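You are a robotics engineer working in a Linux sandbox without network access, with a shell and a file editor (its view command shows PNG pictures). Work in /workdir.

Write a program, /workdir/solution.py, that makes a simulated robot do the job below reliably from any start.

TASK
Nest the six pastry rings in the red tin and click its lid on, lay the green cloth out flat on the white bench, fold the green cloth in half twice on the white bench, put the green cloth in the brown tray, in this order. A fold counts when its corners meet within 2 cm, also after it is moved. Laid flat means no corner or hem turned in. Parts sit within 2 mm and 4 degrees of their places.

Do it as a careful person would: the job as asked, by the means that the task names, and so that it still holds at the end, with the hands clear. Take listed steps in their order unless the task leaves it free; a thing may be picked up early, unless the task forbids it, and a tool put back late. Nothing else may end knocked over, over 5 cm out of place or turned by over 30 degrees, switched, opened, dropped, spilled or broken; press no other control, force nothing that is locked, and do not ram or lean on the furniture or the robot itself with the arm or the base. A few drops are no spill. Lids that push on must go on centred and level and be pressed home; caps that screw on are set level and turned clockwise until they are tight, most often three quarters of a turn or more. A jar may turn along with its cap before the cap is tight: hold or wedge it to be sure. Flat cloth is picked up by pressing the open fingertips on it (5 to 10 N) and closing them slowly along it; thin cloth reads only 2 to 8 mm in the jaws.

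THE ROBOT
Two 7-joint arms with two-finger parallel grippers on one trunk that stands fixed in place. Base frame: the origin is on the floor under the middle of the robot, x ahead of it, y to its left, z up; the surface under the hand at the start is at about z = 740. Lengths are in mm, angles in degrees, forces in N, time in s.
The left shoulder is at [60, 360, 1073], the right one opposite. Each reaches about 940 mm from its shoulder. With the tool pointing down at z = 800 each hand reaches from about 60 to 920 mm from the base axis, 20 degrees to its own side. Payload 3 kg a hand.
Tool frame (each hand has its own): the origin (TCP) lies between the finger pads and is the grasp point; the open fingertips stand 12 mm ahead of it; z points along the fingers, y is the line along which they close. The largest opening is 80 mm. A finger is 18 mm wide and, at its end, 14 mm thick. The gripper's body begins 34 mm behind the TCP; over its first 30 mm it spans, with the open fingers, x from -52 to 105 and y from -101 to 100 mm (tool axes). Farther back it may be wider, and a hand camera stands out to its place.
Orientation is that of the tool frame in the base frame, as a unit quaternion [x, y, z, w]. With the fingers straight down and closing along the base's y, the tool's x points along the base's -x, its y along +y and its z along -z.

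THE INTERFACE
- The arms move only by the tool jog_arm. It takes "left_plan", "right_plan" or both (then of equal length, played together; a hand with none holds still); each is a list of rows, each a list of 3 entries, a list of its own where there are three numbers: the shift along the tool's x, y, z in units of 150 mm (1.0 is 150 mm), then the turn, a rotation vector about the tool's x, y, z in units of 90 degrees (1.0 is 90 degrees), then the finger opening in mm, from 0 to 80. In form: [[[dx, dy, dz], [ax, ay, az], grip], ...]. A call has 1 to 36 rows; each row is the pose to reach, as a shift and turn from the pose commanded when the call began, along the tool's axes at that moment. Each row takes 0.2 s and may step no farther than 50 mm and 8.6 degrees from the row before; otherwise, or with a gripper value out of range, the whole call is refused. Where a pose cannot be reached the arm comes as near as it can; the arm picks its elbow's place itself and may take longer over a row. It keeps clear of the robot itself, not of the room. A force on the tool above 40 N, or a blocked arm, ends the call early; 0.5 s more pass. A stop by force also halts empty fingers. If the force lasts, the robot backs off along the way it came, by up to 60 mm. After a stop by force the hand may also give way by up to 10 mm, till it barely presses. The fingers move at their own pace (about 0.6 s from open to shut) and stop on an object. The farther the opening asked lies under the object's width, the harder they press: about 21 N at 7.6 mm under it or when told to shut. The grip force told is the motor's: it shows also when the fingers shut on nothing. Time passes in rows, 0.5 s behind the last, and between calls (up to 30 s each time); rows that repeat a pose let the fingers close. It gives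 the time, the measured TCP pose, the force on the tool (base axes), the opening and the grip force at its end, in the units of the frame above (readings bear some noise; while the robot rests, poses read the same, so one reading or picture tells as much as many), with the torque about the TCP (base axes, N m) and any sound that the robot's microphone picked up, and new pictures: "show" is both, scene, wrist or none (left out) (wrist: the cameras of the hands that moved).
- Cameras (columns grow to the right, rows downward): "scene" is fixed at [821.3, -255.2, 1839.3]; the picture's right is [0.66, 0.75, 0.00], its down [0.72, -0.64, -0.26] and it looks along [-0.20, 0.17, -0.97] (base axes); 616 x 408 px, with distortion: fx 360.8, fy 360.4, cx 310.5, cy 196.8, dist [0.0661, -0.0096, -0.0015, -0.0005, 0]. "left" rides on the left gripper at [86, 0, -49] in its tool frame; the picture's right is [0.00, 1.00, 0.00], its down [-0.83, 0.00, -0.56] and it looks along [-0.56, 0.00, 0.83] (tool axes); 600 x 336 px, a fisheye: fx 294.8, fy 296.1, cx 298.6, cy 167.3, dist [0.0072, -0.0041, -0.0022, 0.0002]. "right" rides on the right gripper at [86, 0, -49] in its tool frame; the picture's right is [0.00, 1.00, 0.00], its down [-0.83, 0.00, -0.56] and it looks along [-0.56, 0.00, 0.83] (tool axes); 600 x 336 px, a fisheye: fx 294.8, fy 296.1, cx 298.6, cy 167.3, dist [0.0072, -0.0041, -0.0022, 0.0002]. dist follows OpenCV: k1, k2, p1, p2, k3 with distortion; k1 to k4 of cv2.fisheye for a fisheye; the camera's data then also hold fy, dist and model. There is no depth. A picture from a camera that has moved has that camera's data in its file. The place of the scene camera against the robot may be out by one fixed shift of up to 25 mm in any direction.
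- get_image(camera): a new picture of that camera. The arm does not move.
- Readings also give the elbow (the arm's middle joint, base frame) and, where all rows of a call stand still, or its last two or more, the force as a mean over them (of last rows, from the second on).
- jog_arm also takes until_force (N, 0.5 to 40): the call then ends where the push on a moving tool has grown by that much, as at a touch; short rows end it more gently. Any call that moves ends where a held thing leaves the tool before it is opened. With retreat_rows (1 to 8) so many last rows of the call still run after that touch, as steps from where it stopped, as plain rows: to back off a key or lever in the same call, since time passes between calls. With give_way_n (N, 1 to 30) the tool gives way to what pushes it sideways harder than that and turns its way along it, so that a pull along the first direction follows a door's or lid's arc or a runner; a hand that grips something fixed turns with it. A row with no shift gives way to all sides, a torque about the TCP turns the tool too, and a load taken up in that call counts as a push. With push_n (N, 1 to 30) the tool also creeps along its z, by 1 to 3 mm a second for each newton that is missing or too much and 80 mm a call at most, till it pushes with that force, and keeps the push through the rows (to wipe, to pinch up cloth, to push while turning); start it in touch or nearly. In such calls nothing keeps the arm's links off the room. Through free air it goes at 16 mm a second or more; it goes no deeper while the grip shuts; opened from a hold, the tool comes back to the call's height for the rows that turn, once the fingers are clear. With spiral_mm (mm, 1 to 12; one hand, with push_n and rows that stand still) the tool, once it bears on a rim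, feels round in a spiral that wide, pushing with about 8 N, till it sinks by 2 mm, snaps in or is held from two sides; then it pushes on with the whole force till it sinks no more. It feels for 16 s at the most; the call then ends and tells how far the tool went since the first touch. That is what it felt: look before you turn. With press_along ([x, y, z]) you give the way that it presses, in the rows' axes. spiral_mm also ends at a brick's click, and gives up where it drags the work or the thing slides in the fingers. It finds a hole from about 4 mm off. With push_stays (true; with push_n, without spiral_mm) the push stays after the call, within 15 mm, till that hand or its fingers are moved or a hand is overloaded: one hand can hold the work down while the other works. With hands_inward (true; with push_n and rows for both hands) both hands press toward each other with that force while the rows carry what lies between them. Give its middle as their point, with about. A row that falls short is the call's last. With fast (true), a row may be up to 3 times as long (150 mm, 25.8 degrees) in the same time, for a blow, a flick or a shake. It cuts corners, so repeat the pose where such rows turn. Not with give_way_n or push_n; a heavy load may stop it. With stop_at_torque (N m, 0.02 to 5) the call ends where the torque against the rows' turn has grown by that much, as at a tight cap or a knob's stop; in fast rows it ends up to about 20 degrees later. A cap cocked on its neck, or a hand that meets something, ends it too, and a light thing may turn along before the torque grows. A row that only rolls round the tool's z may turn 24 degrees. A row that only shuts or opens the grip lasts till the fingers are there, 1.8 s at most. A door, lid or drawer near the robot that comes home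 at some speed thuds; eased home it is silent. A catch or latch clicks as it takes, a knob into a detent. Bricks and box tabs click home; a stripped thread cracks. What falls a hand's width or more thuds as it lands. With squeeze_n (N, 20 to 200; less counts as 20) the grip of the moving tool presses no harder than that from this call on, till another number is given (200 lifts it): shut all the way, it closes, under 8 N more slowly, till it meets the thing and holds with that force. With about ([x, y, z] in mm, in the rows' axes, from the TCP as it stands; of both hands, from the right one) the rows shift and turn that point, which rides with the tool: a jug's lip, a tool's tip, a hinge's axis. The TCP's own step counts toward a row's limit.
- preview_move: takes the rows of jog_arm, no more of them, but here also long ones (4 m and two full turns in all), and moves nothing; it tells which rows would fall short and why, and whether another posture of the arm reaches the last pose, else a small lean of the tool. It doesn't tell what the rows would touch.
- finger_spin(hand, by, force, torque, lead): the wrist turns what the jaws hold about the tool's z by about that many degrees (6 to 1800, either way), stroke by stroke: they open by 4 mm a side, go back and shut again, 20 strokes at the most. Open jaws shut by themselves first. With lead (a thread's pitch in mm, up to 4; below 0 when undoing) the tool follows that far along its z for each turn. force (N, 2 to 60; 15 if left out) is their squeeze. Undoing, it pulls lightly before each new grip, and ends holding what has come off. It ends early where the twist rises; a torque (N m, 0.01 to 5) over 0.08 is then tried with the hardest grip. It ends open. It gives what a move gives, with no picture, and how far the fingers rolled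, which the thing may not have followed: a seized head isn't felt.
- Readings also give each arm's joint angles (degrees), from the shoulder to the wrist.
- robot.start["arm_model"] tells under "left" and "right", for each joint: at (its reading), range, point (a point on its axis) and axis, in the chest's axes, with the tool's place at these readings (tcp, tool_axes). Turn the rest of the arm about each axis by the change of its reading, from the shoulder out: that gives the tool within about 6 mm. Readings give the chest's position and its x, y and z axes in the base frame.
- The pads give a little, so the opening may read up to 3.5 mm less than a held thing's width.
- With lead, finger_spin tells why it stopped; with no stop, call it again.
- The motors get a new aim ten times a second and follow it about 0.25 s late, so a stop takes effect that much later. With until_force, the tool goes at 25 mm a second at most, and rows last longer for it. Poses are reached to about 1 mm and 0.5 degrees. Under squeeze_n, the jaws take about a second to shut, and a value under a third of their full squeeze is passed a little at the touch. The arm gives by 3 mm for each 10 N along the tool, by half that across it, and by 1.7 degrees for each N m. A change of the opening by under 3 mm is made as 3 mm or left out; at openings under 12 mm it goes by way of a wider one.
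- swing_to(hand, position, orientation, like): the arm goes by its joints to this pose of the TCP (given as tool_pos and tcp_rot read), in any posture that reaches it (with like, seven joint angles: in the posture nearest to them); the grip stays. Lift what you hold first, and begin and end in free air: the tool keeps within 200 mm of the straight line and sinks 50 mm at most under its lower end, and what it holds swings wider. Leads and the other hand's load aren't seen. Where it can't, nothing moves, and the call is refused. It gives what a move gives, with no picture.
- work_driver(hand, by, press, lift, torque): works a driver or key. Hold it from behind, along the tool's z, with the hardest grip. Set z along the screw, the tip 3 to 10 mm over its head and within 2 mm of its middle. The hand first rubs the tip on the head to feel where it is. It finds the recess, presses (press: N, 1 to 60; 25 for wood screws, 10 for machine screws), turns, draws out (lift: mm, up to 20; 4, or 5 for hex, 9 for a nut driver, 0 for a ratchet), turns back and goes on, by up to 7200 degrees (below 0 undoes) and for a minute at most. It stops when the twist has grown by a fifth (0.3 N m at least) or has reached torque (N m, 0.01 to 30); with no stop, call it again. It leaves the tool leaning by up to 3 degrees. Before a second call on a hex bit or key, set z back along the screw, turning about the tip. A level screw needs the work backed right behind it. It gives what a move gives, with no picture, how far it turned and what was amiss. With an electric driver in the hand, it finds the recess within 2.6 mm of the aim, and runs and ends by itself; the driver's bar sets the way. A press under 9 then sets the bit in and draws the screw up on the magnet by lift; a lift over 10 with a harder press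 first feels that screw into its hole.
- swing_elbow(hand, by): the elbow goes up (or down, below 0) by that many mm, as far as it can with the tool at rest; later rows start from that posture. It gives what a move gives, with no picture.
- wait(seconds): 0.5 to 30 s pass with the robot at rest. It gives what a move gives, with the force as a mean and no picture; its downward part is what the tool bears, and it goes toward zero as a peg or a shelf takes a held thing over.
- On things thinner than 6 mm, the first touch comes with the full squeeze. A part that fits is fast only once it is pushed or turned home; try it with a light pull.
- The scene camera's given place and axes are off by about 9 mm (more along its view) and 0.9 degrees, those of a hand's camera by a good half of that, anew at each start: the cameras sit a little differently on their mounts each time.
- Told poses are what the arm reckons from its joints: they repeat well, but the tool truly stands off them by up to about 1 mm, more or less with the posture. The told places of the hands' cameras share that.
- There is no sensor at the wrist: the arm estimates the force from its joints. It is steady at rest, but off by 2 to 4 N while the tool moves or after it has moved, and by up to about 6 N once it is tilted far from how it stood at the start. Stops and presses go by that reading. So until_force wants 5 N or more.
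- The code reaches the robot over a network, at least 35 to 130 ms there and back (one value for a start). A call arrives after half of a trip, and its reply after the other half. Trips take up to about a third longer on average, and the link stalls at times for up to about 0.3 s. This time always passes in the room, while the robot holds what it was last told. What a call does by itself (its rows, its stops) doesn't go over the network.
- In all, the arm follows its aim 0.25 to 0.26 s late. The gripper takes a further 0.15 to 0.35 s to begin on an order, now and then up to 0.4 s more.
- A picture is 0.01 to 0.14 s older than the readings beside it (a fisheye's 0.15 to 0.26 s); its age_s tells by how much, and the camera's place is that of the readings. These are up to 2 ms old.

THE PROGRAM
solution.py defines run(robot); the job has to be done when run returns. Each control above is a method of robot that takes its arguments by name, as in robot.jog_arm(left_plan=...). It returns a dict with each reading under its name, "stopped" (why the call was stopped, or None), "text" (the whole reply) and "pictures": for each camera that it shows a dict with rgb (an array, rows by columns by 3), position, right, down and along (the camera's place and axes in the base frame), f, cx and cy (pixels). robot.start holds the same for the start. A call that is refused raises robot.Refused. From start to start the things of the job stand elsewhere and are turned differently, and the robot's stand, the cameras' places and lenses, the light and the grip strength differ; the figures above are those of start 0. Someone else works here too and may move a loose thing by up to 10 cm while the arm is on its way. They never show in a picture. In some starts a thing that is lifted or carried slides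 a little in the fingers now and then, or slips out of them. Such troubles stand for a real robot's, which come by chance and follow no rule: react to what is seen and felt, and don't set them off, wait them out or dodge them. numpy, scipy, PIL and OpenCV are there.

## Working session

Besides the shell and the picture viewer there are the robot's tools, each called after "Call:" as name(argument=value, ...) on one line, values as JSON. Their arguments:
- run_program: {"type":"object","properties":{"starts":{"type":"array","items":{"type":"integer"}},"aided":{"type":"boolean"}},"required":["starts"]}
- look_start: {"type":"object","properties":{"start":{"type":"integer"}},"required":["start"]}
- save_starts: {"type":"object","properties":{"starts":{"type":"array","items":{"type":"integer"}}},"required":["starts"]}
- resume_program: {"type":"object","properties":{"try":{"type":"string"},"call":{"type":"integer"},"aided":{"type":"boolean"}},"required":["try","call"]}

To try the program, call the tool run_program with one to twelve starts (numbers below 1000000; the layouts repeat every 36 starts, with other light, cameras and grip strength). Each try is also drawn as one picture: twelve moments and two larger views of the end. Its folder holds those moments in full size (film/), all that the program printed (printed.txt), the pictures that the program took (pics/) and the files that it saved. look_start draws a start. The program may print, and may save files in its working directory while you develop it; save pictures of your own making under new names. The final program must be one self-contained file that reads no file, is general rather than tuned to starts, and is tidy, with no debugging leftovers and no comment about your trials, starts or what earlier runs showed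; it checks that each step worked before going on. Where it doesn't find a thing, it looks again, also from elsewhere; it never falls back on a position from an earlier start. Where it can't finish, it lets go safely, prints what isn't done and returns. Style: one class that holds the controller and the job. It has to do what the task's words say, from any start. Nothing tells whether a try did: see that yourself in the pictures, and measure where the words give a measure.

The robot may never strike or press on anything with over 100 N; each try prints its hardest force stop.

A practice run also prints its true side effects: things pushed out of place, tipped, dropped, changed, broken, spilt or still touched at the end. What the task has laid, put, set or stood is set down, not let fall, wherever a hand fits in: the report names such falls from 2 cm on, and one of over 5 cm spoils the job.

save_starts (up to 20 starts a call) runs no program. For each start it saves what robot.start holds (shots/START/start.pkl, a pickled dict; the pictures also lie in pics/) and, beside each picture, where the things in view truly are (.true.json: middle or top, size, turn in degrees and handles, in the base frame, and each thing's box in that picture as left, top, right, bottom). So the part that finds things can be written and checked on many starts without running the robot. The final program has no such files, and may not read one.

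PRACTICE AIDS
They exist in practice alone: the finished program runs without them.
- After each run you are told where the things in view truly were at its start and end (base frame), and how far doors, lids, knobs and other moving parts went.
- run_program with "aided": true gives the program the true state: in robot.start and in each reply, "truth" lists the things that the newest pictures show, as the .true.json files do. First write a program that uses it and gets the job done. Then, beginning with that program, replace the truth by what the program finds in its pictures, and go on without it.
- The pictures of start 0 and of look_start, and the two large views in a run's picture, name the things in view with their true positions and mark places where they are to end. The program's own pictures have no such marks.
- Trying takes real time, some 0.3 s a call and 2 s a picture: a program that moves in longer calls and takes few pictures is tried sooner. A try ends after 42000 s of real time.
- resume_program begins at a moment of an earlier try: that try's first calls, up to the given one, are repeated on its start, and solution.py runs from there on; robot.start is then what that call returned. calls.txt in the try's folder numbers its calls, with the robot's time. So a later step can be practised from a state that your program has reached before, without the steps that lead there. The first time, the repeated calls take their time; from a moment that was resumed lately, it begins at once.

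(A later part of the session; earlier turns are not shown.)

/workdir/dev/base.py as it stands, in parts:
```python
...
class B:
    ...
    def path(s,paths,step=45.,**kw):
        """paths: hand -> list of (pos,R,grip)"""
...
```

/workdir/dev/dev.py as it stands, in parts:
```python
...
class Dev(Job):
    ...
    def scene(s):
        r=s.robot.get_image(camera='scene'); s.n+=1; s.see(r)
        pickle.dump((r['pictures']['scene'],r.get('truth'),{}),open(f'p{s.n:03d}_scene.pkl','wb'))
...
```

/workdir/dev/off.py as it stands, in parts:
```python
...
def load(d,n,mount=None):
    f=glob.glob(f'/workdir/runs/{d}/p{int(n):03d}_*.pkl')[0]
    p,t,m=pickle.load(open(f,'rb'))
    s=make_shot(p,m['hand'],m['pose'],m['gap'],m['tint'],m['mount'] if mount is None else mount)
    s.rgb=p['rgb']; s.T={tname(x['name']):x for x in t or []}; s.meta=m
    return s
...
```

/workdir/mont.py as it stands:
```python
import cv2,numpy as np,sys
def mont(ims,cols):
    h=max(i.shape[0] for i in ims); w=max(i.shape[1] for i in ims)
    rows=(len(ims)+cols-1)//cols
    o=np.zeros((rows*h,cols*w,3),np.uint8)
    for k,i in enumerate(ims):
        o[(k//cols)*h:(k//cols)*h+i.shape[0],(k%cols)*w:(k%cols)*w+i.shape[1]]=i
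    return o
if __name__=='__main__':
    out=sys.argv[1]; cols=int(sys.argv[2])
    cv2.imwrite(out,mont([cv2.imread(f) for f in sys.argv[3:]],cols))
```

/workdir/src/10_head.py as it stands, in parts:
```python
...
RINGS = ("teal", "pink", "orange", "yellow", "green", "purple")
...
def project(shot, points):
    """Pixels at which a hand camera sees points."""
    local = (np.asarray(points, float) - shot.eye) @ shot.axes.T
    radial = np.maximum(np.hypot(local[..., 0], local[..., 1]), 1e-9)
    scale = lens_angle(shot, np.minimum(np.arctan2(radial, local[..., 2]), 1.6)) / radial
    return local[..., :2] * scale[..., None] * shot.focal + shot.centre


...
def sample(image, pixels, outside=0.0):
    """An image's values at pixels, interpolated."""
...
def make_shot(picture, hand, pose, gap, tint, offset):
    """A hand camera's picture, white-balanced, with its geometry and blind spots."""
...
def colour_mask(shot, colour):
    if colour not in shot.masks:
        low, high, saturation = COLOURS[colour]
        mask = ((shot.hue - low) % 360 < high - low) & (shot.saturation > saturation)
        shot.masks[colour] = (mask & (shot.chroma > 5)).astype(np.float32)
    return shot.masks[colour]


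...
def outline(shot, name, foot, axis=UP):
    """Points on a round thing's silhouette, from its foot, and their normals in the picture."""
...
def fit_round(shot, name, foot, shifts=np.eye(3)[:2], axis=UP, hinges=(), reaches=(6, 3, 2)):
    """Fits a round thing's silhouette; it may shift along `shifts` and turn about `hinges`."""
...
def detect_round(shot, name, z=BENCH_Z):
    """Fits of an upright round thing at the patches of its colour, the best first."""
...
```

```bash
cd /workdir && tl(){ awk -v a=$2 -v b=$3 '{ if (match($0,/^\[[0-9]+s/)) t=substr($0,2,RLENGTH-2)+0; if (t>=a && t<=b) print }' runs/$1/log.txt | cut -c1-200; }; tl 103_start36 646 684; echo ======; tl 103_start43 782 826; echo =====; tl 103_start43 888 958; echo ====; tl 103_start45 939 1010
```

```text
[646s p63] cloth_outline area 167 (472,-208 a87 b5) (818,-216 a94 b2) (816,263 a80 b8) (468,269 a94 b2)
      mid [644.5  28. ] ax -90 L [483.5 477.4] B [351.8 345.3] rough 9 blunt 6
      own [[468,270,750],[819,270,741],[822,-216,744],[473,-208,745]] nn 351 all 601 open 0.97 top 750
[646s p63] spread 
[646s p64] MARK flat own [[468,270,750],[819,270,741],[822,-216,744],[473,-208,745]] nn 351 all 601 open 0.97 top 750
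   corner p65 left [815.8 271.4] moved [-4.  4.] true-seen [ 3.2 -1.4] z741 a91
   corner p66 right [468.3 268.1] moved [ 0.2 -0.9] true-seen [-0.3  1.9] z750 a98
[662s p66] touch left z 754.6 Fz 2 right z 754.4 Fz 2
[668s p66] pinch left [ 792.3  247.1  753.9 -134.4   -0.     0.1] Fz 8 gap 2.2 right [494.5 245.  754.1 -44.4   0.2   0.5] Fz 9 gap 2.3
[673s p66]   ! right hand out of reach, approached as far as the arm can: row 12 (row 12: the arm would meet the other arm; short by 15.0 mm and 2.0 degrees)
[673s p66] fold_first FAILED the hands were held up
[673s p66]   ! right hand out of reach, approached as far as the arm can: row 1 (row 1: the arm would meet the other arm; short by 3.0 mm and 3.0 degrees)
[676s p66] put_down 
======
[782s p74] cloth_outline area 167 (446,-260 a91 b1) (797,-244 a98 b4) (802,228 a77 b6) (455,229 a86 b4)
      mid [625.  -11.8] ax 89 L [472.8 489.2] B [346.9 351.2] rough 10 blunt 4
      own [[808,230,742],[460,224,757],[446,-258,748],[798,-246,741]] nn 352 all 608 open 0.97 top 757
[782s p74] spread 
[782s p75] MARK flat own [[808,230,742],[460,224,757],[446,-258,748],[798,-246,741]] nn 352 all 608 open 0.97 top 757
   corner p76 left [808.4 229.8] moved [6.8 1.5] true-seen [-0.4  0.2] z742 a82
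   corner p77 right [465.2 222.4] moved [10.4 -6.7] true-seen [-5.2  1.6] z757 a101
[798s p77] touch left z 754.3 Fz 1 right z 754.4 Fz 2
[802s p77] pinch left [ 786.   204.5  753.5 -133.8   -0.    -0.3] Fz 9 gap 2.9 right [490.7 199.8 754.2 -44.    0.1   0.2] Fz 9 gap 0.0
[806s p77]   ! right hand out of reach, approached as far as the arm can: row 2 (row 2: the arm would meet the other arm; short by 23.0 mm and 0.0 degrees)
[806s p77]   ! right hand out of reach, approached as far as the arm can: row 1 (row 1: the arm would meet the other arm; short by 31.0 mm and 0.0 degrees)
   corner p78 right [476.5 227.2] moved [11.3  4.8] true-seen [ 2.5 11.8] z759 a106
[808s p78]   ! right hand out of reach, approached as far as the arm can: row 1 (row 1: the arm would meet the other arm; short by 31.0 mm and 0.0 degrees)
[809s p78]   ! right hand out of reach, approached as far as the arm can: row 1 (row 1: the arm would meet the other arm; short by 19.0 mm and 0.0 degrees)
[810s p78]   ! right hand out of reach, approached as far as the arm can: row 1 (row 1: the arm would meet the other arm; short by 31.0 mm and 0.0 degrees)
[811s p78]   ! right hand out of reach, approached as far as the arm can: row 1 (row 1: the arm would meet the other arm; short by 15.0 mm and 0.0 degrees)
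[811s p78] fold_first FAILED a pinch missed the cloth
[816s p78] put_down 
[825s p79] cloth_outline area 164 (442,-248 a89 b2) (795,-242 a95 b4) (794,226 a99 b2) (475,242 a81 b6)
      mid [626.4  -5.4] ax 88 L [468.5 490.3] B [319.  353.4] rough 11 blunt 4
      own [[810,229,744],[479,239,759],[441,-245,748],[795,-245,741]] nn 354 all 601 open 0.94 top 759
=====
[888s p83] cloth_outline area 166 (432,-256 a89 b3) (779,-226 a99 b3) (753,256 a84 b2) (409,221 a84 b6)
      mid [593.   -1.2] ax -87 L [477.8 483.3] B [348.6 345.6] rough 15 blunt 3
      own [[752,258,746],[413,215,760],[428,-252,744],[781,-230,741]] nn 354 all 604 open 0.95 top 760
[888s p83] spread 
[888s p84] MARK flat own [[752,258,746],[413,215,760],[428,-252,744],[781,-230,741]] nn 354 all 604 open 0.95 top 760
   corner p85 left [751.1 251. ] moved [-1.5 -5.4] true-seen [0.9 7. ] z746 a100
   corner p86 right [412.  204.3] moved [  3.3 -16.8] true-seen [ 1.  10.7] z760 a101
[903s p86] touch left z 754.6 Fz 2 right z 754.5 Fz -1
[908s p86] pinch left [ 730.9  223.9  753.5 -127.     0.1    0.2] Fz 7 gap 2.2 right [439.9 184.7 754.3 -37.2  -0.2   0.4] Fz 7 gap 0.0
   corner p87 right [424.1 228.6] moved [12.  24.3] true-seen [3.9 7.4] z758 a96
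[919s p87] touch right z 754.5 Fz 1
[923s p87] pinch right [457.7 203.6 754.4 -36.8   0.    0.5] Fz 7 gap 11.2
[927s p87]   ! right hand out of reach, approached as far as the arm can: row 13 (row 13: the arm would meet the other arm; short by 14.0 mm and 1.0 degrees)
   corner p88 right NOT FOUND near [415.5 189.4]
[933s p88] fold_first FAILED a corner of the cloth is not where it should be
[943s p88] put_down 
====
[939s p79] cloth_outline area 171 (446,-231 a86 b4) (790,-223 a96 b3) (797,265 a87 b3) (453,259 a95 b5)
      mid [621.4  17.3] ax 89 L [488.1 490.6] B [344.  343.7] rough 11 blunt 4
      own [[794,262,746],[445,255,741],[449,-233,741],[793,-225,746]] nn 349 all 603 open 0.97 top 753
[939s p79] spread 
[939s p80] MARK flat own [[794,262,746],[445,255,741],[449,-233,741],[793,-225,746]] nn 349 all 603 open 0.97 top 753
   corner p81 left [793.3 258.4] moved [-3.2 -6.3] true-seen [0.7 3.6] z746 a99
   corner p82 right [448.9 256.2] moved [-3.7 -3. ] true-seen [-3.9 -1.2] z741 a101
[954s p82] touch left z 754.3 Fz -0 right z 754.8 Fz 2
[959s p82] pinch left [ 769.8  233.3  753.6 -134.6    0.2    0.2] Fz 7 gap 2.4 right [474.3 233.  754.4 -44.8   0.1   0.5] Fz 7 gap 0.0
   corner p83 right [462.4 273.1] moved [13.6 16.9] true-seen [-1.4 -0.1] z741 a94
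[970s p83] touch right z 754.8 Fz 1
[977s p83] pinch right [494.7 245.1 754.6 -44.5   0.    0.6] Fz 8 gap 2.9
[982s p83]   ! right hand out of reach, approached as far as the arm can: row 13 (row 13: the arm would meet the other arm; short by 22.0 mm and 2.0 degrees)
[982s p83] fold_first FAILED the hands were held up
[982s p83]   ! right hand out of reach, approached as far as the arm can: row 1 (row 1: the arm would meet the other arm; short by 20.0 mm and 1.0 degrees)
[985s p83] put_down 
[1002s p84] cloth_outline area 37 (472,157 a98 b2) (760,237 a101 b6) (730,302 a117 b2) (649,333 a66 b13) (497,324 a65 b6)
      mid [605.3 243.1] ax 4 L [293.  277.3] B [136.7 154.7] rough 40 blunt 35
      own [[679,315,741],[494,327,741],[474,224,741],[755,254,743]] nn 105 all 283 open 0.22 top 798
[1002s p84] choose_edge none
```

```bash
cd /workdir && cat cv.py; grep -h VIEWS runs/103_start{3,44,68,38,52}/log.txt; ls /usr/bin/gcc /usr/bin/cc /usr/bin/g++ 2>&1; nproc; python3 -c "
import pickle,glob
p=pickle.load(open(sorted(glob.glob('runs/103_start38/p*scene.pkl'))[-1],'rb'))
print([t for t in p[1] if 'cloth' in t['name']])"
```

```text
import sys,glob,cv2,pickle,re,numpy as np
from mont import mont
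# cv.py cols RUN_startS:N,N : bright raw crops round the true corner stack, with true corners
exec(open('src/10_head.py').read())
ims=[]
for it in sys.argv[2:]:
    st,ns=it.split(':')
    for n in ns.split(','):
        pic,truth,x=pickle.load(open(glob.glob(f'runs/{st}/p{int(n):03d}_*.pkl')[0],'rb'))
        shot=make_shot(pic,x['hand'],x['pose'],x['gap'],x['tint'],x['mount'])
        o=np.array([t for t in truth if 'cloth' in t['name']][0]['own_corners'],float); px=project(shot,o); c=px.mean(axis=0); k=1.7; W,H=370,270
        M=np.array([[k,0,W/2-k*c[0]],[0,k,H/2-k*c[1]]]); im=cv2.warpAffine(np.ascontiguousarray(pic['rgb'][...,::-1]),M,(W,H),flags=cv2.INTER_CUBIC).astype(np.float32)
        m=cv2.warpAffine(colour_mask(shot,'cloth'),M,(W,H))>.5
        im=(255*np.clip(im*0.55/np.median(im[m][:,1]),0,1)**0.9).astype(np.uint8)
        for i,q in enumerate(px): cv2.circle(im,tuple(int(v) for v in M@np.r_[q,1]),2,[(0,0,255),(0,255,255),(255,0,0),(255,0,255)][i],-1)
        cv2.putText(im,f"{st[-2:]}:{n}",(3,14),0,.5,(0,0,255),1); ims.append(im)
cv2.imwrite('view/a.png',mont(ims,int(sys.argv[1])))
[681s p81] VIEWS f2 left [80, 81] [413.5 195. ] -45
[753s p89] VIEWS tray left [0] [ 635.5 -100.5] -45
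[1025s p99] VIEWS f2 left [98, 99] [378.  180.5] -45
[1093s p107] VIEWS tray left [0] [ 626.5 -101.5] -45
[811s p94] VIEWS f2 left [93, 94] [427.5 176. ] -45
[881s p102] VIEWS tray left [0] [ 654.  -124.5] -45
[754s p93] VIEWS f2 left [92, 93] [445. 118.] -45
[819s p101] VIEWS tray left [0] [ 686.  -163.5] -45
[728s p88] VIEWS f2 left [87, 88] [440.  182.5] -45
[800s p96] VIEWS tray left [0] [ 660.5 -112.5] -45
ls: cannot access '/usr/bin/gcc': No such file or directory
ls: cannot access '/usr/bin/cc': No such file or directory
ls: cannot access '/usr/bin/g++': No such file or directory
2
[{'name': 'green cloth', 'centre': [685.0, -459.0, 747.0], 'corners': [[809.0, -376.0, 748.0], [561.0, -368.0, 747.0], [554.0, -546.0, 751.0], [801.0, -555.0, 745.0]], 'top_z': 759.0, 'own_corners': [[807.0, -384.0, 759.0], [809.0, -376.0, 748.0], [807.0, -376.0, 750.0], [807.0, -376.0, 751.0]], 'lies_open': 0.26}]
```

```bash
cd /workdir && python3 cv.py 4 103_start3:80,81 103_start44:98,99 103_start68:93,94 103_start38:92,93 103_start52:87,88; for s in 3 44 68 38 52; do echo == $s; grep -A22 "MARK fold1 " runs/103_start$s/log.txt | grep -E "ends|ironed|pinch|lies_folded" | cut -c1-190; grep -E "ends|ironed" runs/103_start$s/log.txt | tail -4| cut -c1-190; done
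```

```text
== 3
   lies_folded 1 True mid [584.9  83. ] ax 6 L [357.9 347. ] B [241.4 244. ] rough 5 blunt 7
[596s p67]   ends [749.6 221.4] [773.4 -19.8] gaps 63.4 64.0 [[5,4,8],[335,21,3],[344,31,2],[0,0,1]] at [406. 190.] nn 13 all 345 top 16
[607s p67] pinch left [677.1 195.6 755.5 -84.6  -8.    0.2] Fz 10 gap 4.0 right [696.4  -7.8 755.4  95.4  -7.9  -0.7] Fz 10 gap 3.0
[611s p69]   ends [408.4 189.6] [418.  -51.8] gaps 4.0 3.0 [[5,4,8],[122,12,23],[130,17,10],[0,0,1]] at [406. 188.] nn 16 all 131 top 65
[613s p71]   ends [406.2 191.9] [415.8 -49.5] gaps 4.0 3.0 [[5,5,8],[99,9,12],[113,13,8],[0,0,1]] at [405. 189.] nn 15 all 114 top 52
[632s p72]   ironed [[4,5,5],[-6,4,8],[20,12,21],[0,0,1]] at [403. 188.] nn 24 all 31 top 21
[647s p73]   ironed [[5,4,5],[-5,4,9],[17,12,13],[0,0,1]] at [406. 190.] nn 16 all 24 top 17
[661s p75]   ironed [[4,3,5],[-5,4,10],[17,11,14],[0,0,1]] at [411. 191.] nn 18 all 24 top 19
[613s p71]   ends [406.2 191.9] [415.8 -49.5] gaps 4.0 3.0 [[5,5,8],[99,9,12],[113,13,8],[0,0,1]] at [405. 189.] nn 15 all 114 top 52
[632s p72]   ironed [[4,5,5],[-6,4,8],[20,12,21],[0,0,1]] at [403. 188.] nn 24 all 31 top 21
[647s p73]   ironed [[5,4,5],[-5,4,9],[17,12,13],[0,0,1]] at [406. 190.] nn 16 all 24 top 17
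[661s p75]   ironed [[4,3,5],[-5,4,10],[17,11,14],[0,0,1]] at [411. 191.] nn 18 all 24 top 19
== 44
[912s p80] pinch right [430.9 177.2 754.9 -45.3   0.2   0.3] Fz 9 gap 0.0
   lies_folded 1 True mid [575.4  70. ] ax -4 L [356.6 353.3] B [239.9 245. ] rough 7 blunt 7
[936s p85]   ends [764.5 176.8] [748.9 -53.8] gaps 64.3 63.8 [[-18,5,16],[-344,24,11],[-351,29,1],[0,0,1]] at [763. 175.] nn 24 all 352 top 18
[948s p85] pinch left [687.1 162.  756.2 -92.6  -8.1  -0.1] Fz 11 gap 4.3 right [674.3 -30.5 755.8  86.8  -8.   -0.2] Fz 10 gap 4.6
[952s p87]   ends [415.9 200. ] [392.8 -43.7] gaps 4.1 4.3 [[113,-7,43],[7,-5,11],[0,0,2],[124,-22,11]] at [415. 203.] nn 37 all 126 top 69
[954s p89]   ends [416.6 200.4] [393.5 -43.3] gaps 4.1 4.6 [[85,-5,27],[6,-6,12],[0,0,2],[109,-22,8]] at [415. 203.] nn 35 all 111 top 54
[974s p90]   ironed [[10,0,17],[2,-6,11],[0,0,1],[40,-24,32]] at [403. 195.] nn 41 all 56 top 32
[990s p91]   ironed [[7,2,11],[2,-5,10],[0,0,1],[6,-15,26]] at [383. 187.] nn 19 all 30 top 26
[1005s p93]   ironed [[7,3,9],[2,-3,9],[0,0,1],[2,-12,20]] at [375. 182.] nn 14 all 23 top 20
[954s p89]   ends [416.6 200.4] [393.5 -43.3] gaps 4.1 4.6 [[85,-5,27],[6,-6,12],[0,0,2],[109,-22,8]] at [415. 203.] nn 35 all 111 top 54
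[974s p90]   ironed [[10,0,17],[2,-6,11],[0,0,1],[40,-24,32]] at [403. 195.] nn 41 all 56 top 32
[990s p91]   ironed [[7,2,11],[2,-5,10],[0,0,1],[6,-15,26]] at [383. 187.] nn 19 all 30 top 26
[1005s p93]   ironed [[7,3,9],[2,-3,9],[0,0,1],[2,-12,20]] at [375. 182.] nn 14 all 23 top 20
== 68
   lies_folded 1 True mid [600.8  64.1] ax 2 L [360.1 350.9] B [242.6 238.3] rough 7 blunt 5
[727s p81]   ends [772.  191.2] [787.2 -40.8] gaps 64.0 64.0 [[8,5,3],[337,15,18],[351,13,1],[0,0,1]] at [420. 181.] nn 22 all 351 top 18
[738s p81] pinch left [697.  169.2 756.  -88.5  -8.    0.1] Fz 10 gap 4.5 right [711.4 -22.9 755.4  91.4  -8.1  -0.4] Fz 11 gap 6.6
[742s p83]   ends [430.3 174.9] [431.1 -66.4] gaps 4.5 3.8 [[8,5,3],[135,2,45],[128,9,32],[0,0,1]] at [422. 172.] nn 16 all 142 top 66
[743s p85]   ends [426.1 172.2] [427.  -69.2] gaps 4.5 3.8 [[5,3,3],[109,-4,36],[105,3,22],[0,0,1]] at [422. 172.] nn 16 all 115 top 51
[772s p86]   ironed [[12,2,2],[0,0,1],[-2,-13,18],[10,1,1]] at [416. 173.] nn 21 all 26 top 25
[785s p87]   ironed [[3,2,2],[-14,1,2],[-16,-13,8],[0,0,1]] at [430. 175.] nn 15 all 25 top 22
[800s p89]   ironed [[15,0,2],[0,0,1],[-2,-14,7],[13,-2,1]] at [421. 177.] nn 15 all 23 top 23
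[743s p85]   ends [426.1 172.2] [427.  -69.2] gaps 4.5 3.8 [[5,3,3],[109,-4,36],[105,3,22],[0,0,1]] at [422. 172.] nn 16 all 115 top 51
[772s p86]   ironed [[12,2,2],[0,0,1],[-2,-13,18],[10,1,1]] at [416. 173.] nn 21 all 26 top 25
[785s p87]   ironed [[3,2,2],[-14,1,2],[-16,-13,8],[0,0,1]] at [430. 175.] nn 15 all 25 top 22
[800s p89]   ironed [[15,0,2],[0,0,1],[-2,-14,7],[13,-2,1]] at [421. 177.] nn 15 all 23 top 23
== 38
[648s p74] pinch right [473.2 108.2 755.  -45.    0.1   0.2] Fz 10 gap 0.0
   lies_folded 1 True mid [637.1   9.3] ax 5 L [357.1 344. ] B [244.1 245. ] rough 4 blunt 6
[672s p79]   ends [797.7 141.4] [ 824.6 -101.2] gaps 63.7 64.4 [[0,0,1],[-346,-24,5],[-342,-21,7],[-22,-4,6]] at [799. 142.] nn 23 all 347 top 15
[682s p79] pinch left [724.6 117.  756.5 -86.3  -8.1   0.7] Fz 10 gap 3.8 right [748.  -87.6 755.6  94.1  -8.3  -0.7] Fz 10 gap 4.5
[686s p81]   ends [443.8 117.8] [ 458.2 -123.1] gaps 3.8 4.5 [[163,14,16],[0,0,-1],[3,3,4],[138,12,26]] at [439. 113.] nn 27 all 164 top 64
[688s p83]   ends [441.4 119.9] [ 455.7 -121. ] gaps 3.8 4.5 [[129,13,8],[0,0,-2],[3,4,4],[101,11,14]] at [437. 112.] nn 29 all 130 top 50
[707s p84]   ironed [[7,6,15],[0,0,-2],[1,1,0],[7,4,13]] at [435. 113.] nn 3 all 19 top 22
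[721s p85]   ironed [[4,8,12],[0,0,-1],[0,0,1],[1,2,2]] at [440. 115.] nn 12 all 16 top 15
[736s p87]   ironed [[5,9,13],[0,0,1],[0,0,3],[1,3,3]] at [444. 116.] nn 12 all 16 top 15
[688s p83]   ends [441.4 119.9] [ 455.7 -121. ] gaps 3.8 4.5 [[129,13,8],[0,0,-2],[3,4,4],[101,11,14]] at [437. 112.] nn 29 all 130 top 50
[707s p84]   ironed [[7,6,15],[0,0,-2],[1,1,0],[7,4,13]] at [435. 113.] nn 3 all 19 top 22
[721s p85]   ironed [[4,8,12],[0,0,-1],[0,0,1],[1,2,2]] at [440. 115.] nn 12 all 16 top 15
[736s p87]   ironed [[5,9,13],[0,0,1],[0,0,3],[1,3,3]] at [444. 116.] nn 12 all 16 top 15
== 52
[625s p70] pinch right [450.7 175.3 754.8 -44.8  -0.1  -0.2] Fz 8 gap 0.0
   lies_folded 1 True mid [618.   79.6] ax 5 L [357.5 352.6] B [240.4 244.4] rough 3 blunt 4
[648s p75]   ends [787.8 213.8] [804.9 -32.3] gaps 63.4 63.7 [[0,0,6],[-353,-26,10],[-343,-27,6],[-24,-24,35]] at [791. 212.] nn 45 all 354 top 35
[664s p75] pinch left [715.4 187.  754.1 -85.1  -8.2   0.4] Fz 10 gap 2.9 right [728.2 -20.1 755.5  95.5  -8.1  -0.6] Fz 10 gap 3.6
[668s p77]   ends [427.8 177.8] [439.7 -65.3] gaps 2.5 3.6 [[120,15,38],[-9,0,10],[0,0,7],[109,-3,57]] at [444. 182.] nn 28 all 133 top 68
[670s p79]   ends [429.  179.4] [440.9 -63.7] gaps 2.5 3.6 [[81,4,26],[-9,1,10],[0,0,8],[69,-13,44]] at [444. 182.] nn 28 all 91 top 55
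[689s p80]   ironed [[3,12,9],[8,18,5],[15,14,4],[0,0,1]] at [430. 169.] nn 15 all 21 top 27
[703s p81]   ironed [[1,9,7],[9,16,5],[16,12,4],[0,0,1]] at [435. 172.] nn 11 all 20 top 21
[717s p83]   ironed [[1,9,7],[9,15,5],[16,12,4],[0,0,1]] at [435. 172.] nn 11 all 20 top 21
[670s p79]   ends [429.  179.4] [440.9 -63.7] gaps 2.5 3.6 [[81,4,26],[-9,1,10],[0,0,8],[69,-13,44]] at [444. 182.] nn 28 all 91 top 55
[689s p80]   ironed [[3,12,9],[8,18,5],[15,14,4],[0,0,1]] at [430. 169.] nn 15 all 21 top 27
[703s p81]   ironed [[1,9,7],[9,16,5],[16,12,4],[0,0,1]] at [435. 172.] nn 11 all 20 top 21
[717s p83]   ironed [[1,9,7],[9,15,5],[16,12,4],[0,0,1]] at [435. 172.] nn 11 all 20 top 21
```

View /workdir/view/a.png

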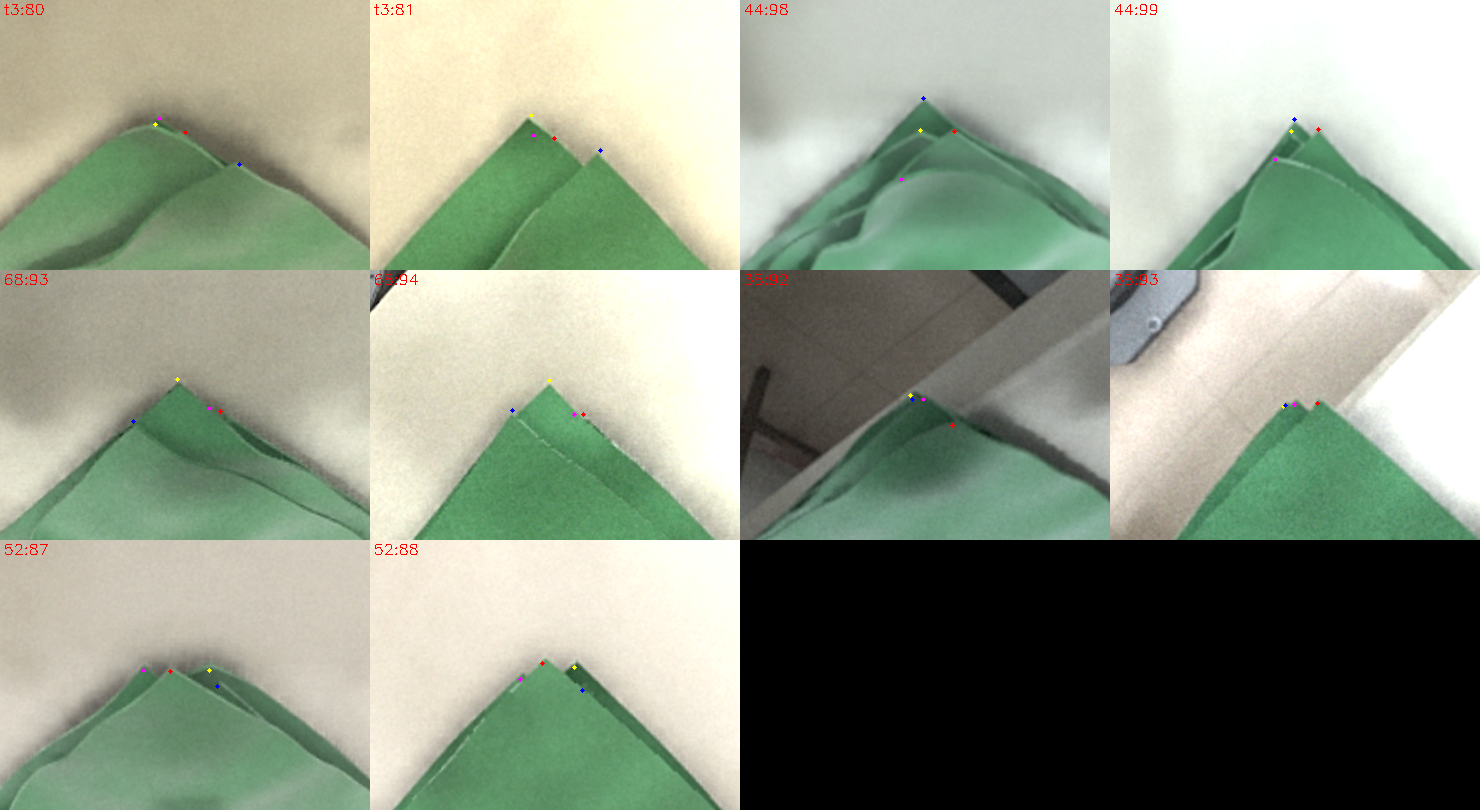

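```bash
cd /workdir; cat mv.py; ls runs/103_start55 runs/103_start55/pics | head -40; cat runs/103_start55/log.txt | cut -c1-200 | head; cat runs/103_start55/printed.txt; sed -n 1,30p runs/103_start45/log.txt | cut -c1-200
```

```text
import sys,glob,cv2,pickle,numpy as np
from mont import mont
# mv.py RUN cols items : N = picture, mN = map
d=(glob.glob(f'runs/{sys.argv[1]}') or sorted(glob.glob(f'runs/{sys.argv[1]}*')))[-1]; ims=[]
for n in sys.argv[3:]:
    dd=d
    if ':' in n: dd,n=n.split(':'); dd=sorted(glob.glob(f'runs/*{dd}'))[-1]
    if n[0]=='m': im=cv2.imread(f'{dd}/m{int(n[1:]):03d}.jpg')[30:340,20:520]
    else:
        f=glob.glob(f'{dd}/p{int(n):03d}_*.pkl')[0]; im=np.ascontiguousarray(pickle.load(open(f,'rb'))[0]['rgb'][...,::-1])
        im=cv2.resize(im[10:345,120:560],(407,310)) if 'scene' in f else cv2.resize(im,(500,280),interpolation=cv2.INTER_AREA)
    im=np.ascontiguousarray(im); cv2.putText(im,n,(3,14),0,.5,(0,255,255),1); ims.append(im)
cv2.imwrite('view/a.png',mont(ims,int(sys.argv[2])))
runs/103_start55:
calls.txt
film
film.png
log.txt
p001_left.pkl
p002_left.pkl
p003_left.pkl
p004_left.pkl
p005_left.pkl
p006_left.pkl
p007_left.pkl
p008_left.pkl
p009_left.pkl
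p010_scene.pkl
p011_scene.pkl
p012_scene.pkl
pics
printed.txt
solution.py

runs/103_start55/pics:
000_left.json
000_left.png
000_right.json
000_right.png
000_scene.json
000_scene.png
003_left.json
003_left.png
006_left.json
006_left.png
008_left.json
008_left.png
011_left.json
011_left.png
013_left.json
013_left.png
016_left.json
016_left.png
[36s p11] MARK end [[0,0,1],[108,-58,1],[165,-90,1],[37,-214,1]] at [504.   6.] nn 171 all 217 top 71
[36s p12] END real 35
Not done: nesting the rings and closing the tin, because the purple ring is not found.
Not done: folding the cloth and putting it in the tray.
end [[0,0,1],[108,-58,1],[165,-90,1],[37,-214,1]] at [504.   6.] nn 171 all 217 top 71
[120s p21]   ! heard: thud
[295s p48]   ! heard: snap
[305s p49] find_tray mid [ 619.3 -410.4] ax -0 L [316.4 313.9] B [247.5 246.4] rough 6 blunt 9 true [620.0, -410.0, 755.0]
[321s p50] slide_tin [730.1 516.6 740. ]
[321s p50] make_room work [608.9  19. ] near 419 left 596
[321s p50] MOUNT [[1.18, 0.32, -13.52, 0.09, 0.02, -0.59, 0.07], [-2.57, 1.06, 3.65, -0.06, 0.13, -0.46, 0.24]]
[328s p51] cloth_outline area 39 (580,-9 a114 b4) (671,-177 a81 b8) (838,-151 a67 b8) (821,-4 a102 b5) (749,23 a81 b4) (694,61 a116 b0) (606,53 a99 b4)
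      mid [721.7 -56.9] ax -69 L [271.9 177.2] B [168.6 255.4] rough 52 blunt 51
      own [[619,57,741],[721,20,741],[744,-80,764],[663,-74,767]] nn 109 all 187 open 0.22 top 809
[328s p51] choose_edge none
[341s p51] touch left z 757.3 Fz 1
[350s p51] pinch left [620.4  21.6 756.3 -67.2  -0.1  -0.1] Fz 8 gap 7.9
[350s p51] take_anywhere 
[358s p51] trail left 602 gap 7.2
[362s p52] cloth_outline area 39 (504,188 a91 b4) (569,152 a122 b7) (649,172 a108 b3) (650,499 a62 b4) (527,491 a94 b3)
      mid [582.3 330.5] ax -89 L [327.6 323.2] B [130.5 107.1] rough 20 blunt 18
      own [[579,472,908],[614,447,758],[616,203,747],[506,186,748]] nn 156 all 336 open 0.19 top 946
[374s p52] trail left 471 gap 7.2
[378s p53] cloth_outline area 55 (498,47 a99 b1) (530,-15 a110 b3) (662,-17 a65 b12) (613,493 a94 b1) (544,489 a96 b3)
      mid [585.3 234.3] ax -89 L [503.7 524.2] B [125.7  69. ] rough 33 blunt 4
      own [[581,350,866],[572,210,741],[631,-3,742],[497,43,748]] nn 188 all 377 open 0.21 top 904
[385s p53] touch right z 756.5 Fz 1
[388s p53]   ! stopped in row 8 (right hand): the held thing left the tool; the commanded pose is now the measured one
[388s p53] pinch right [555.4   8.4 756.5  40.7  -0.3  -0.2] Fz 3 gap 13.2
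[408s p53] trail right 602 gap 2.6
[411s p54] cloth_outline area 57 (505,-429 a92 b1) (644,-438 a86 b3) (611,8 a94 b3) (517,11 a114 b3)
      mid [ 559.6 -214.5] ax -86 L [429.9 446.9] B [139.2 132.9] rough 22 blunt 30
      own [[536,-18,741],[603,-29,741],[592,-388,758],[564,-412,838]] nn 88 all 407 open 0.26 top 932
[420s p54] touch left z 756.1 Fz 2
[430s p54] pinch left [ 587.2  -16.6  755.6 -135.2    0.2    0.1] Fz 7 gap 0.0
```

```bash
cd /workdir && python3 mv.py 103_start55 3 1 2 3 4 5 6 && cp view/a.png view/b.png; python3 mv.py 103_start45 3 12 13 14 15 16 17 18 19 20 21 22 23; cat > /tmp/r.py <<'E'
import pickle,glob,sys,numpy as np
for f in sorted(glob.glob(f'runs/{sys.argv[1]}/p0*.pkl'))[int(sys.argv[2])-1:int(sys.argv[3])]:
    p,t,x=pickle.load(open(f,'rb'))
    print(f[-14:],np.round(x.get('pose',0)),x.get('gap'),[(q['name'][:6],q['centre']) for q in t or [] if any(k in q['name'] for k in sys.argv[4:])])
E
python3 /tmp/r.py 103_start45 11 26 teal pink; python3 /tmp/r.py 103_start55 1 2 purple
```

```text
p011_right.pkl [426. 170. 804. 141.  30.  -0.] 79.9 [('pink p', [702.0, 213.0, 755.0]), ('teal p', [693.0, 474.0, 755.0])]
p012_right.pkl [508. 114. 844. -29.  30.  -0.] 79.9 [('pink p', [702.0, 213.0, 755.0]), ('teal p', [693.0, 474.0, 755.0])]
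/p013_left.pkl [ 873.  410.  822. -135.   10.   -0.] 79.9 [('pink p', [702.0, 213.0, 755.0]), ('teal p', [693.0, 474.0, 755.0])]
/p014_left.pkl [ 916.  267.  824. -179.   27.   -0.] 79.9 [('pink p', [702.0, 213.0, 755.0]), ('teal p', [693.0, 474.0, 755.0])]
/p015_left.pkl [712. 372. 818.  10.  27.  -0.] 34.8 [('pink p', [702.0, 213.0, 755.0]), ('teal p', [693.0, 474.0, 755.0])]
/p016_left.pkl [712. 373. 821.  10.  27.   0.] 34.8 [('pink p', [702.0, 213.0, 755.0]), ('teal p', [693.0, 474.0, 755.0])]
/p017_left.pkl [ 921.  474.  821. -179.   27.    0.] 21.8 [('pink p', [702.0, 213.0, 755.0]), ('teal p', [921.0, 474.0, 805.0])]
/p018_left.pkl [ 924.  269.  824. -179.   27.    0.] 32.9 [('pink p', [702.0, 213.0, 755.0]), ('teal p', [922.0, 373.0, 759.0])]
/p019_left.pkl [ 899.  454.  825. -164.   19.   -0.] 32.9 [('pink p', [702.0, 213.0, 755.0]), ('teal p', [922.0, 373.0, 759.0])]
/p020_left.pkl [ 923.  269.  825. -179.   27.   -0.] 32.9 [('pink p', [702.0, 213.0, 755.0]), ('teal p', [923.0, 269.0, 813.0])]
/p021_left.pkl [796. 371. 966.   1. -10.   0.] 32.9 [('pink p', [702.0, 213.0, 755.0]), ('teal p', [786.0, 371.0, 945.0])]
/p022_left.pkl [835. 380. 877. -79.  10.   0.] 33.1 [('pink p', [702.0, 213.0, 755.0]), ('teal p', [730.0, 525.0, 752.0])]
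/p023_left.pkl [834. 362. 825. -75.   0.   0.] 33.1 [('pink p', [702.0, 213.0, 755.0]), ('teal p', [693.0, 535.0, 752.0])]
/p024_left.pkl [ 835.  362.  824. -165.   -0.   -0.] 33.1 [('pink p', [702.0, 213.0, 755.0]), ('teal p', [693.0, 535.0, 752.0])]
/p025_left.pkl [701. 212. 820. -13.  -0.   0.] 42.0 [('pink p', [702.0, 213.0, 755.0]), ('teal p', [693.0, 535.0, 752.0])]
/p026_left.pkl [834. 362. 824.   0.   0.  -0.] 28.8 [('pink p', [834.0, 362.0, 807.0]), ('teal p', [693.0, 535.0, 752.0])]
/p001_left.pkl [ 470.  280. 1035.   -0.   30.   -0.] 80.1 [('purple', [477.0, 257.0, 755.0])]
/p002_left.pkl [ 698.  280. 1043.    0.   20.    0.] 80.1 [('purple', [477.0, 257.0, 755.0])]
```

View /workdir/view/b.png

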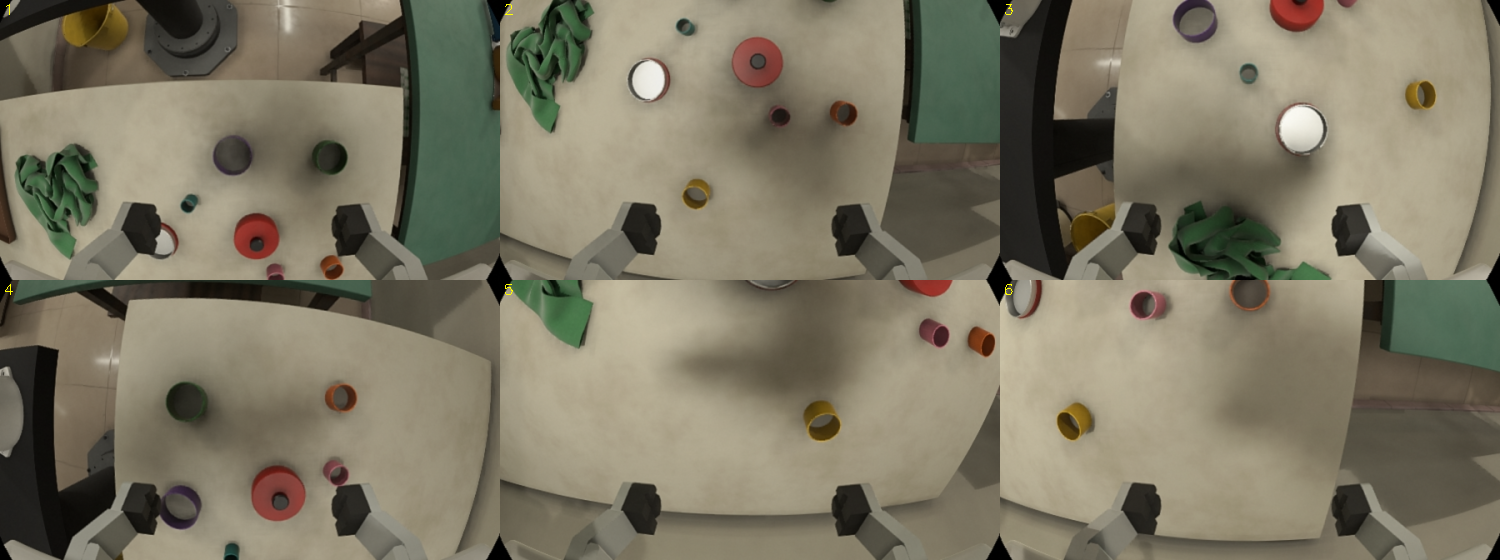

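```bash
cd /workdir && sed -n 45,85p runs/103_start45/calls.txt | cut -c1-170; python3 mv.py 103_start45 3 17 18 19 20 21 22; cat dev/off.py; cat > /tmp/p.py <<'E'
import sys,pickle,glob
exec(open('src/10_head.py').read())
for f in sorted(glob.glob('runs/103_start55/p00*.pkl')):
    pic,t,x=pickle.load(open(f,'rb')); s=make_shot(pic,x['hand'],x['pose'],x['gap'],x['tint'],x['mount'])
    c=np.array([477,257,740.]); fit=fit_round(s,'purple',c,reaches=(12,4,2)); px=project(s,c+[28,0,15]).astype(int)
    print(f[-13:],[(np.round(q.foot[:2]),round(q.match,2),q.count) for q in detect_round(s,'purple')],round(fit.match,2),fit.count,project(s,c).round(),colour_mask(s,'purple').sum())
E
python3 /tmp/p.py
```

```text
45 86.7 s jog_arm
46 88.6 s jog_arm
47 89.6 s jog_arm
48 90.8 s jog_arm
49 91.9 s jog_arm
50 93.0 s jog_arm
51 94.8 s jog_arm
52 94.8 s get_image
53 97.0 s jog_arm
54 97.1 s get_image
55 98.5 s jog_arm
56 100.0 s jog_arm
57 100.9 s jog_arm
58 101.8 s jog_arm
59 102.6 s jog_arm
60 103.8 s jog_arm
61 104.8 s jog_arm
62 106.5 s jog_arm
63 106.6 s get_image
64 114.5 s jog_arm
65 116.3 s jog_arm
66 116.3 s get_image
67 120.0 s jog_arm
68 120.0 s get_image
69 121.7 s jog_arm
70 121.8 s get_image
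71 125.4 s jog_arm
72 125.4 s get_image
73 131.0 s jog_arm
74 131.0 s get_image
75 132.1 s jog_arm
76 133.5 s jog_arm
77 135.2 s jog_arm
78 136.3 s jog_arm
79 138.7 s jog_arm
80 138.7 s get_image
81 139.6 s jog_arm
82 140.6 s jog_arm
83 141.6 s jog_arm
84 142.5 s jog_arm
85 144.3 s jog_arm
import pickle,glob,sys,os
exec(open('/workdir/src/10_head.py').read())
for _f in sorted(glob.glob('/workdir/src/2*.py')): exec(open(_f).read())
sys.path.insert(0,'/workdir')
from mont import mont
np.set_printoptions(precision=2, suppress=True, linewidth=200)
def tname(n): return n.replace(' pastry ring','').replace('red tin lid','lid').replace('red tin','tin').replace('green cloth','cloth')
def load(d,n,mount=None):
    f=glob.glob(f'/workdir/runs/{d}/p{int(n):03d}_*.pkl')[0]
    p,t,m=pickle.load(open(f,'rb'))
    s=make_shot(p,m['hand'],m['pose'],m['gap'],m['tint'],m['mount'] if mount is None else mount)
    s.rgb=p['rgb']; s.T={tname(x['name']):x for x in t or []}; s.meta=m
    return s
def big(s,k=3): return cv2.resize(cv2.cvtColor(s.rgb,cv2.COLOR_RGB2BGR),None,fx=k,fy=k,interpolation=cv2.INTER_CUBIC)
def dots(im,px,c,k=3,r=2):
    for p in np.reshape(px,(-1,2)): cv2.circle(im,tuple(int(round(v)) for v in (p+.5)*k-.5),r,c,-1)
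p001_left.pkl [(array([471., 256.]), 0.57, 47), (array([471., 256.]), 0.57, 47)] 0.57 47 [281. 189.] 243.0
p002_left.pkl [] 0.0 0 [280. -21.] 0.0
p003_left.pkl [(array([475., 265.]), 0.51, 33)] 0.55 36 [237.  33.] 910.0
p004_left.pkl [(array([473., 264.]), 0.6, 27)] 0.6 27 [220. 274.] 975.0
p005_left.pkl [] 0.0 0 [ 470. -150.] 0.0
p006_left.pkl [] 0.0 0 [ 128. -141.] 0.0
p007_left.pkl [] 0.0 0 [446. 287.] 273.0
p008_left.pkl [] 0.0 0 [138. 285.] 527.0
p009_left.pkl [] 0.0 0 [531. -39.] 0.0
```

View /workdir/view/a.png

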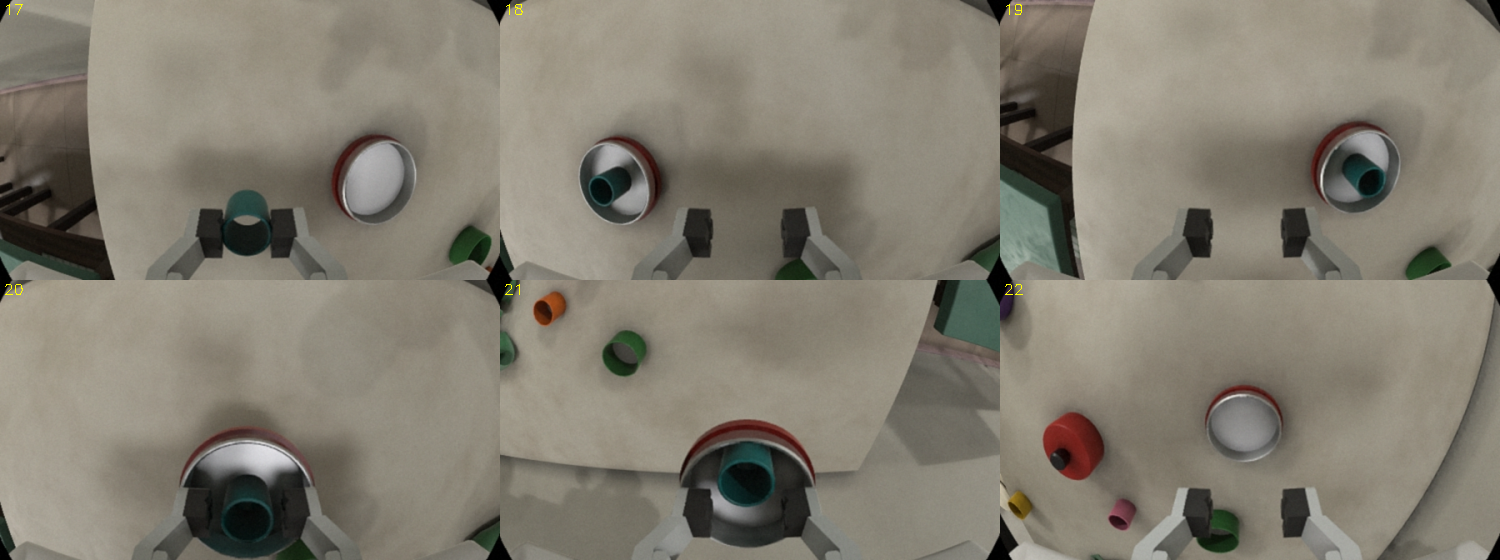

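```bash
cd /workdir && cat > /tmp/p.py <<'E'
import sys; sys.path.insert(0,'dev')
from off import *
# colour statistics just inside the true silhouettes
for run in sorted(glob.glob('runs/10[03]_start*')):
    d=run.split('/')[1]; out={}
    for n in (1,2,3,4):
        try: s=load(d,n)
        except Exception: continue
        for name in RINGS:
            if name not in s.T: continue
            c=np.r_[s.T[name]['centre'][:2],740.]; fit=fit_round(s,name,c,reaches=(12,4,2))
            if fit.count<10: continue
            pts,nr=outline(s,name,fit.foot); px=project(s,fit.foot+pts)-1.5*nr; ok=sample(s.visible,px)>.9
            if ok.sum()<30: continue
            q=np.round(px[ok]).astype(int); h,sa,ch=[a[q[:,1].clip(0,335),q[:,0].clip(0,599)] for a in (s.hue,s.saturation,s.chroma)]
            out.setdefault(name,[]).append((fit.match,np.median(h),np.percentile(sa,25),np.percentile(ch,25)))
    print(d[-11:],np.round(s.meta['tint'],2),' '.join(f"{k[:2]} {max(x[0] for x in v):.2f}/{np.mean([x[1] for x in v]):.0f}/{np.mean([x[2] for x in v]):.2f}/{np.mean([x[3] for x in v]):.0f}" for k,v in sorted(out.items())))
E
python3 /tmp/p.py
```

```text
100_start0 [1.03 1.02 0.94] gr 0.82/128/0.19/16 or 1.00/19/0.52/50 pi 1.00/337/0.27/30 pu 0.78/261/0.29/26 te 0.90/186/0.33/30 ye 1.00/44/0.46/54
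100_start10 [1.04 1.03 0.94] gr 0.98/121/0.12/11 or 1.00/20/0.32/32 pi 1.00/337/0.23/29 pu 0.93/262/0.16/17 te 0.77/185/0.21/23 ye 1.00/44/0.39/42
100_start11 [1.11 1.01 0.88] gr 1.00/114/0.11/12 or 0.96/18/0.26/37 pi 1.00/339/0.17/26 pu 0.98/263/0.13/19 te 0.91/185/0.13/16 ye 0.99/44/0.31/46
100_start13 [1.06 1.04 0.9 ] gr 0.73/118/0.23/15 or 1.00/19/0.48/47 pi 0.99/345/0.28/29 pu 1.00/264/0.23/19 te 0.79/182/0.27/21 ye 1.00/44/0.40/55
100_start15 [1.04 1.02 0.94] gr 0.85/124/0.18/15 or 1.00/18/0.46/54 pi 0.99/341/0.31/34 pu 1.00/264/0.26/23 te 0.89/185/0.25/21 ye 1.00/44/0.48/55
100_start27 [1.03 1.01 0.96] gr 0.99/121/0.27/12 or 1.00/19/0.60/50 pi 1.00/341/0.32/25 pu 0.97/263/0.32/20 te 0.83/188/0.37/28 ye 1.00/43/0.57/40
100_start29 [1.   1.02 0.98] gr 0.95/128/0.17/14 or 0.98/18/0.42/43 pi 1.00/336/0.23/29 pu 0.96/262/0.28/22 te 0.83/188/0.20/20 ye 1.00/43/0.46/47
100_start3 [1.09 1.04 0.87] gr 0.75/120/0.16/12 or 1.00/19/0.49/43 pi 1.00/338/0.29/27 pu 1.00/261/0.22/18 te 0.91/185/0.25/17 ye 1.00/44/0.48/54
100_start32 [1.06 1.03 0.91] gr 0.54/121/0.11/13 or 1.00/18/0.33/41 pi 1.00/340/0.22/29 pu 0.74/265/0.17/16 te 0.94/181/0.15/17 ye 1.00/43/0.35/44
100_start7 [1.07 1.02 0.91] gr 0.95/127/0.19/15 or 0.99/19/0.48/59 pi 0.98/336/0.26/31 pu 0.95/262/0.26/21 te 0.79/186/0.28/21 ye 1.00/44/0.50/46
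100_start8 [1.04 1.   0.95] gr 0.90/126/0.11/11 or 1.00/18/0.46/52 pi 1.00/339/0.28/33 pu 1.00/261/0.16/18 te 0.91/186/0.24/23 ye 0.99/43/0.25/31
100_start9 [1.07 1.02 0.92] gr 0.99/120/0.30/17 or 1.00/20/0.64/58 pi 1.00/340/0.34/30 pu 1.00/264/0.28/20 te 1.00/183/0.31/17 ye 0.96/44/0.47/50
103_start3 [1.09 1.04 0.87] gr 0.81/121/0.16/12 or 1.00/19/0.50/44 pi 1.00/337/0.28/27 pu 1.00/261/0.23/19 te 0.90/186/0.24/18 ye 1.00/44/0.48/56
103_start36 [1.08 1.02 0.9 ] gr 0.66/127/0.12/11 or 1.00/18/0.34/38 pi 1.00/337/0.25/28 pu 0.91/262/0.20/19 te 0.93/186/0.21/23 ye 1.00/44/0.33/43
103_start38 [1.   1.01 0.99] gr 0.60/134/0.12/15 or 0.91/17/0.34/44 pi 1.00/336/0.21/26 pu 0.97/260/0.18/19 te 0.97/186/0.17/20 ye 1.00/44/0.36/50
103_start43 [1.05 1.02 0.92] gr 0.68/123/0.17/14 or 0.99/18/0.50/61 pi 0.96/338/0.23/29 pu 0.85/263/0.25/23 te 0.85/185/0.27/25 ye 0.99/43/0.46/50
103_start44 [0.98 1.02 0.99] gr 0.99/126/0.14/12 or 0.99/17/0.41/51 pi 1.00/339/0.25/30 pu 0.82/260/0.21/21 te 0.98/183/0.20/19 ye 1.00/44/0.39/41
103_start45 [1.07 1.02 0.9 ] gr 0.89/130/0.12/11 or 1.00/18/0.22/27 pi 1.00/334/0.19/20 pu 0.98/254/0.11/12 te 0.68/189/0.17/13 ye 1.00/44/0.27/27
103_start49 [0.99 1.04 0.97] gr 0.93/130/0.19/15 or 1.00/18/0.46/42 pi 1.00/341/0.32/27 pu 0.88/261/0.26/18 te 0.89/184/0.30/19 ye 1.00/43/0.44/42
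103_start52 [1.05 1.01 0.94] gr 1.00/126/0.16/14 or 0.99/17/0.32/39 pi 1.00/336/0.20/25 pu 1.00/260/0.18/19 te 0.88/188/0.26/27 ye 1.00/44/0.47/62
103_start55 [1.09 1.03 0.88] gr 0.80/109/0.15/10 or 1.00/19/0.47/44 pi 1.00/345/0.29/25 pu 0.60/266/0.18/14 te 0.76/184/0.13/13 ye 1.00/43/0.45/54
103_start57 [1.05 1.02 0.93] gr 0.82/128/0.12/13 or 1.00/19/0.48/54 pi 1.00/340/0.25/28 pu 0.84/263/0.20/23 te 0.70/186/0.20/24 ye 1.00/44/0.42/53
103_start65 [1.03 1.02 0.95] gr 0.91/121/0.21/15 or 1.00/19/0.47/47 pi 0.99/341/0.26/27 pu 0.96/266/0.31/20 te 0.79/185/0.21/20 ye 1.00/44/0.44/46
103_start68 [1.04 1.03 0.93] gr 0.77/125/0.18/12 or 1.00/19/0.51/39 pi 0.98/338/0.27/22 pu 0.95/263/0.28/20 te 0.94/185/0.33/24 ye 1.00/44/0.39/34
```

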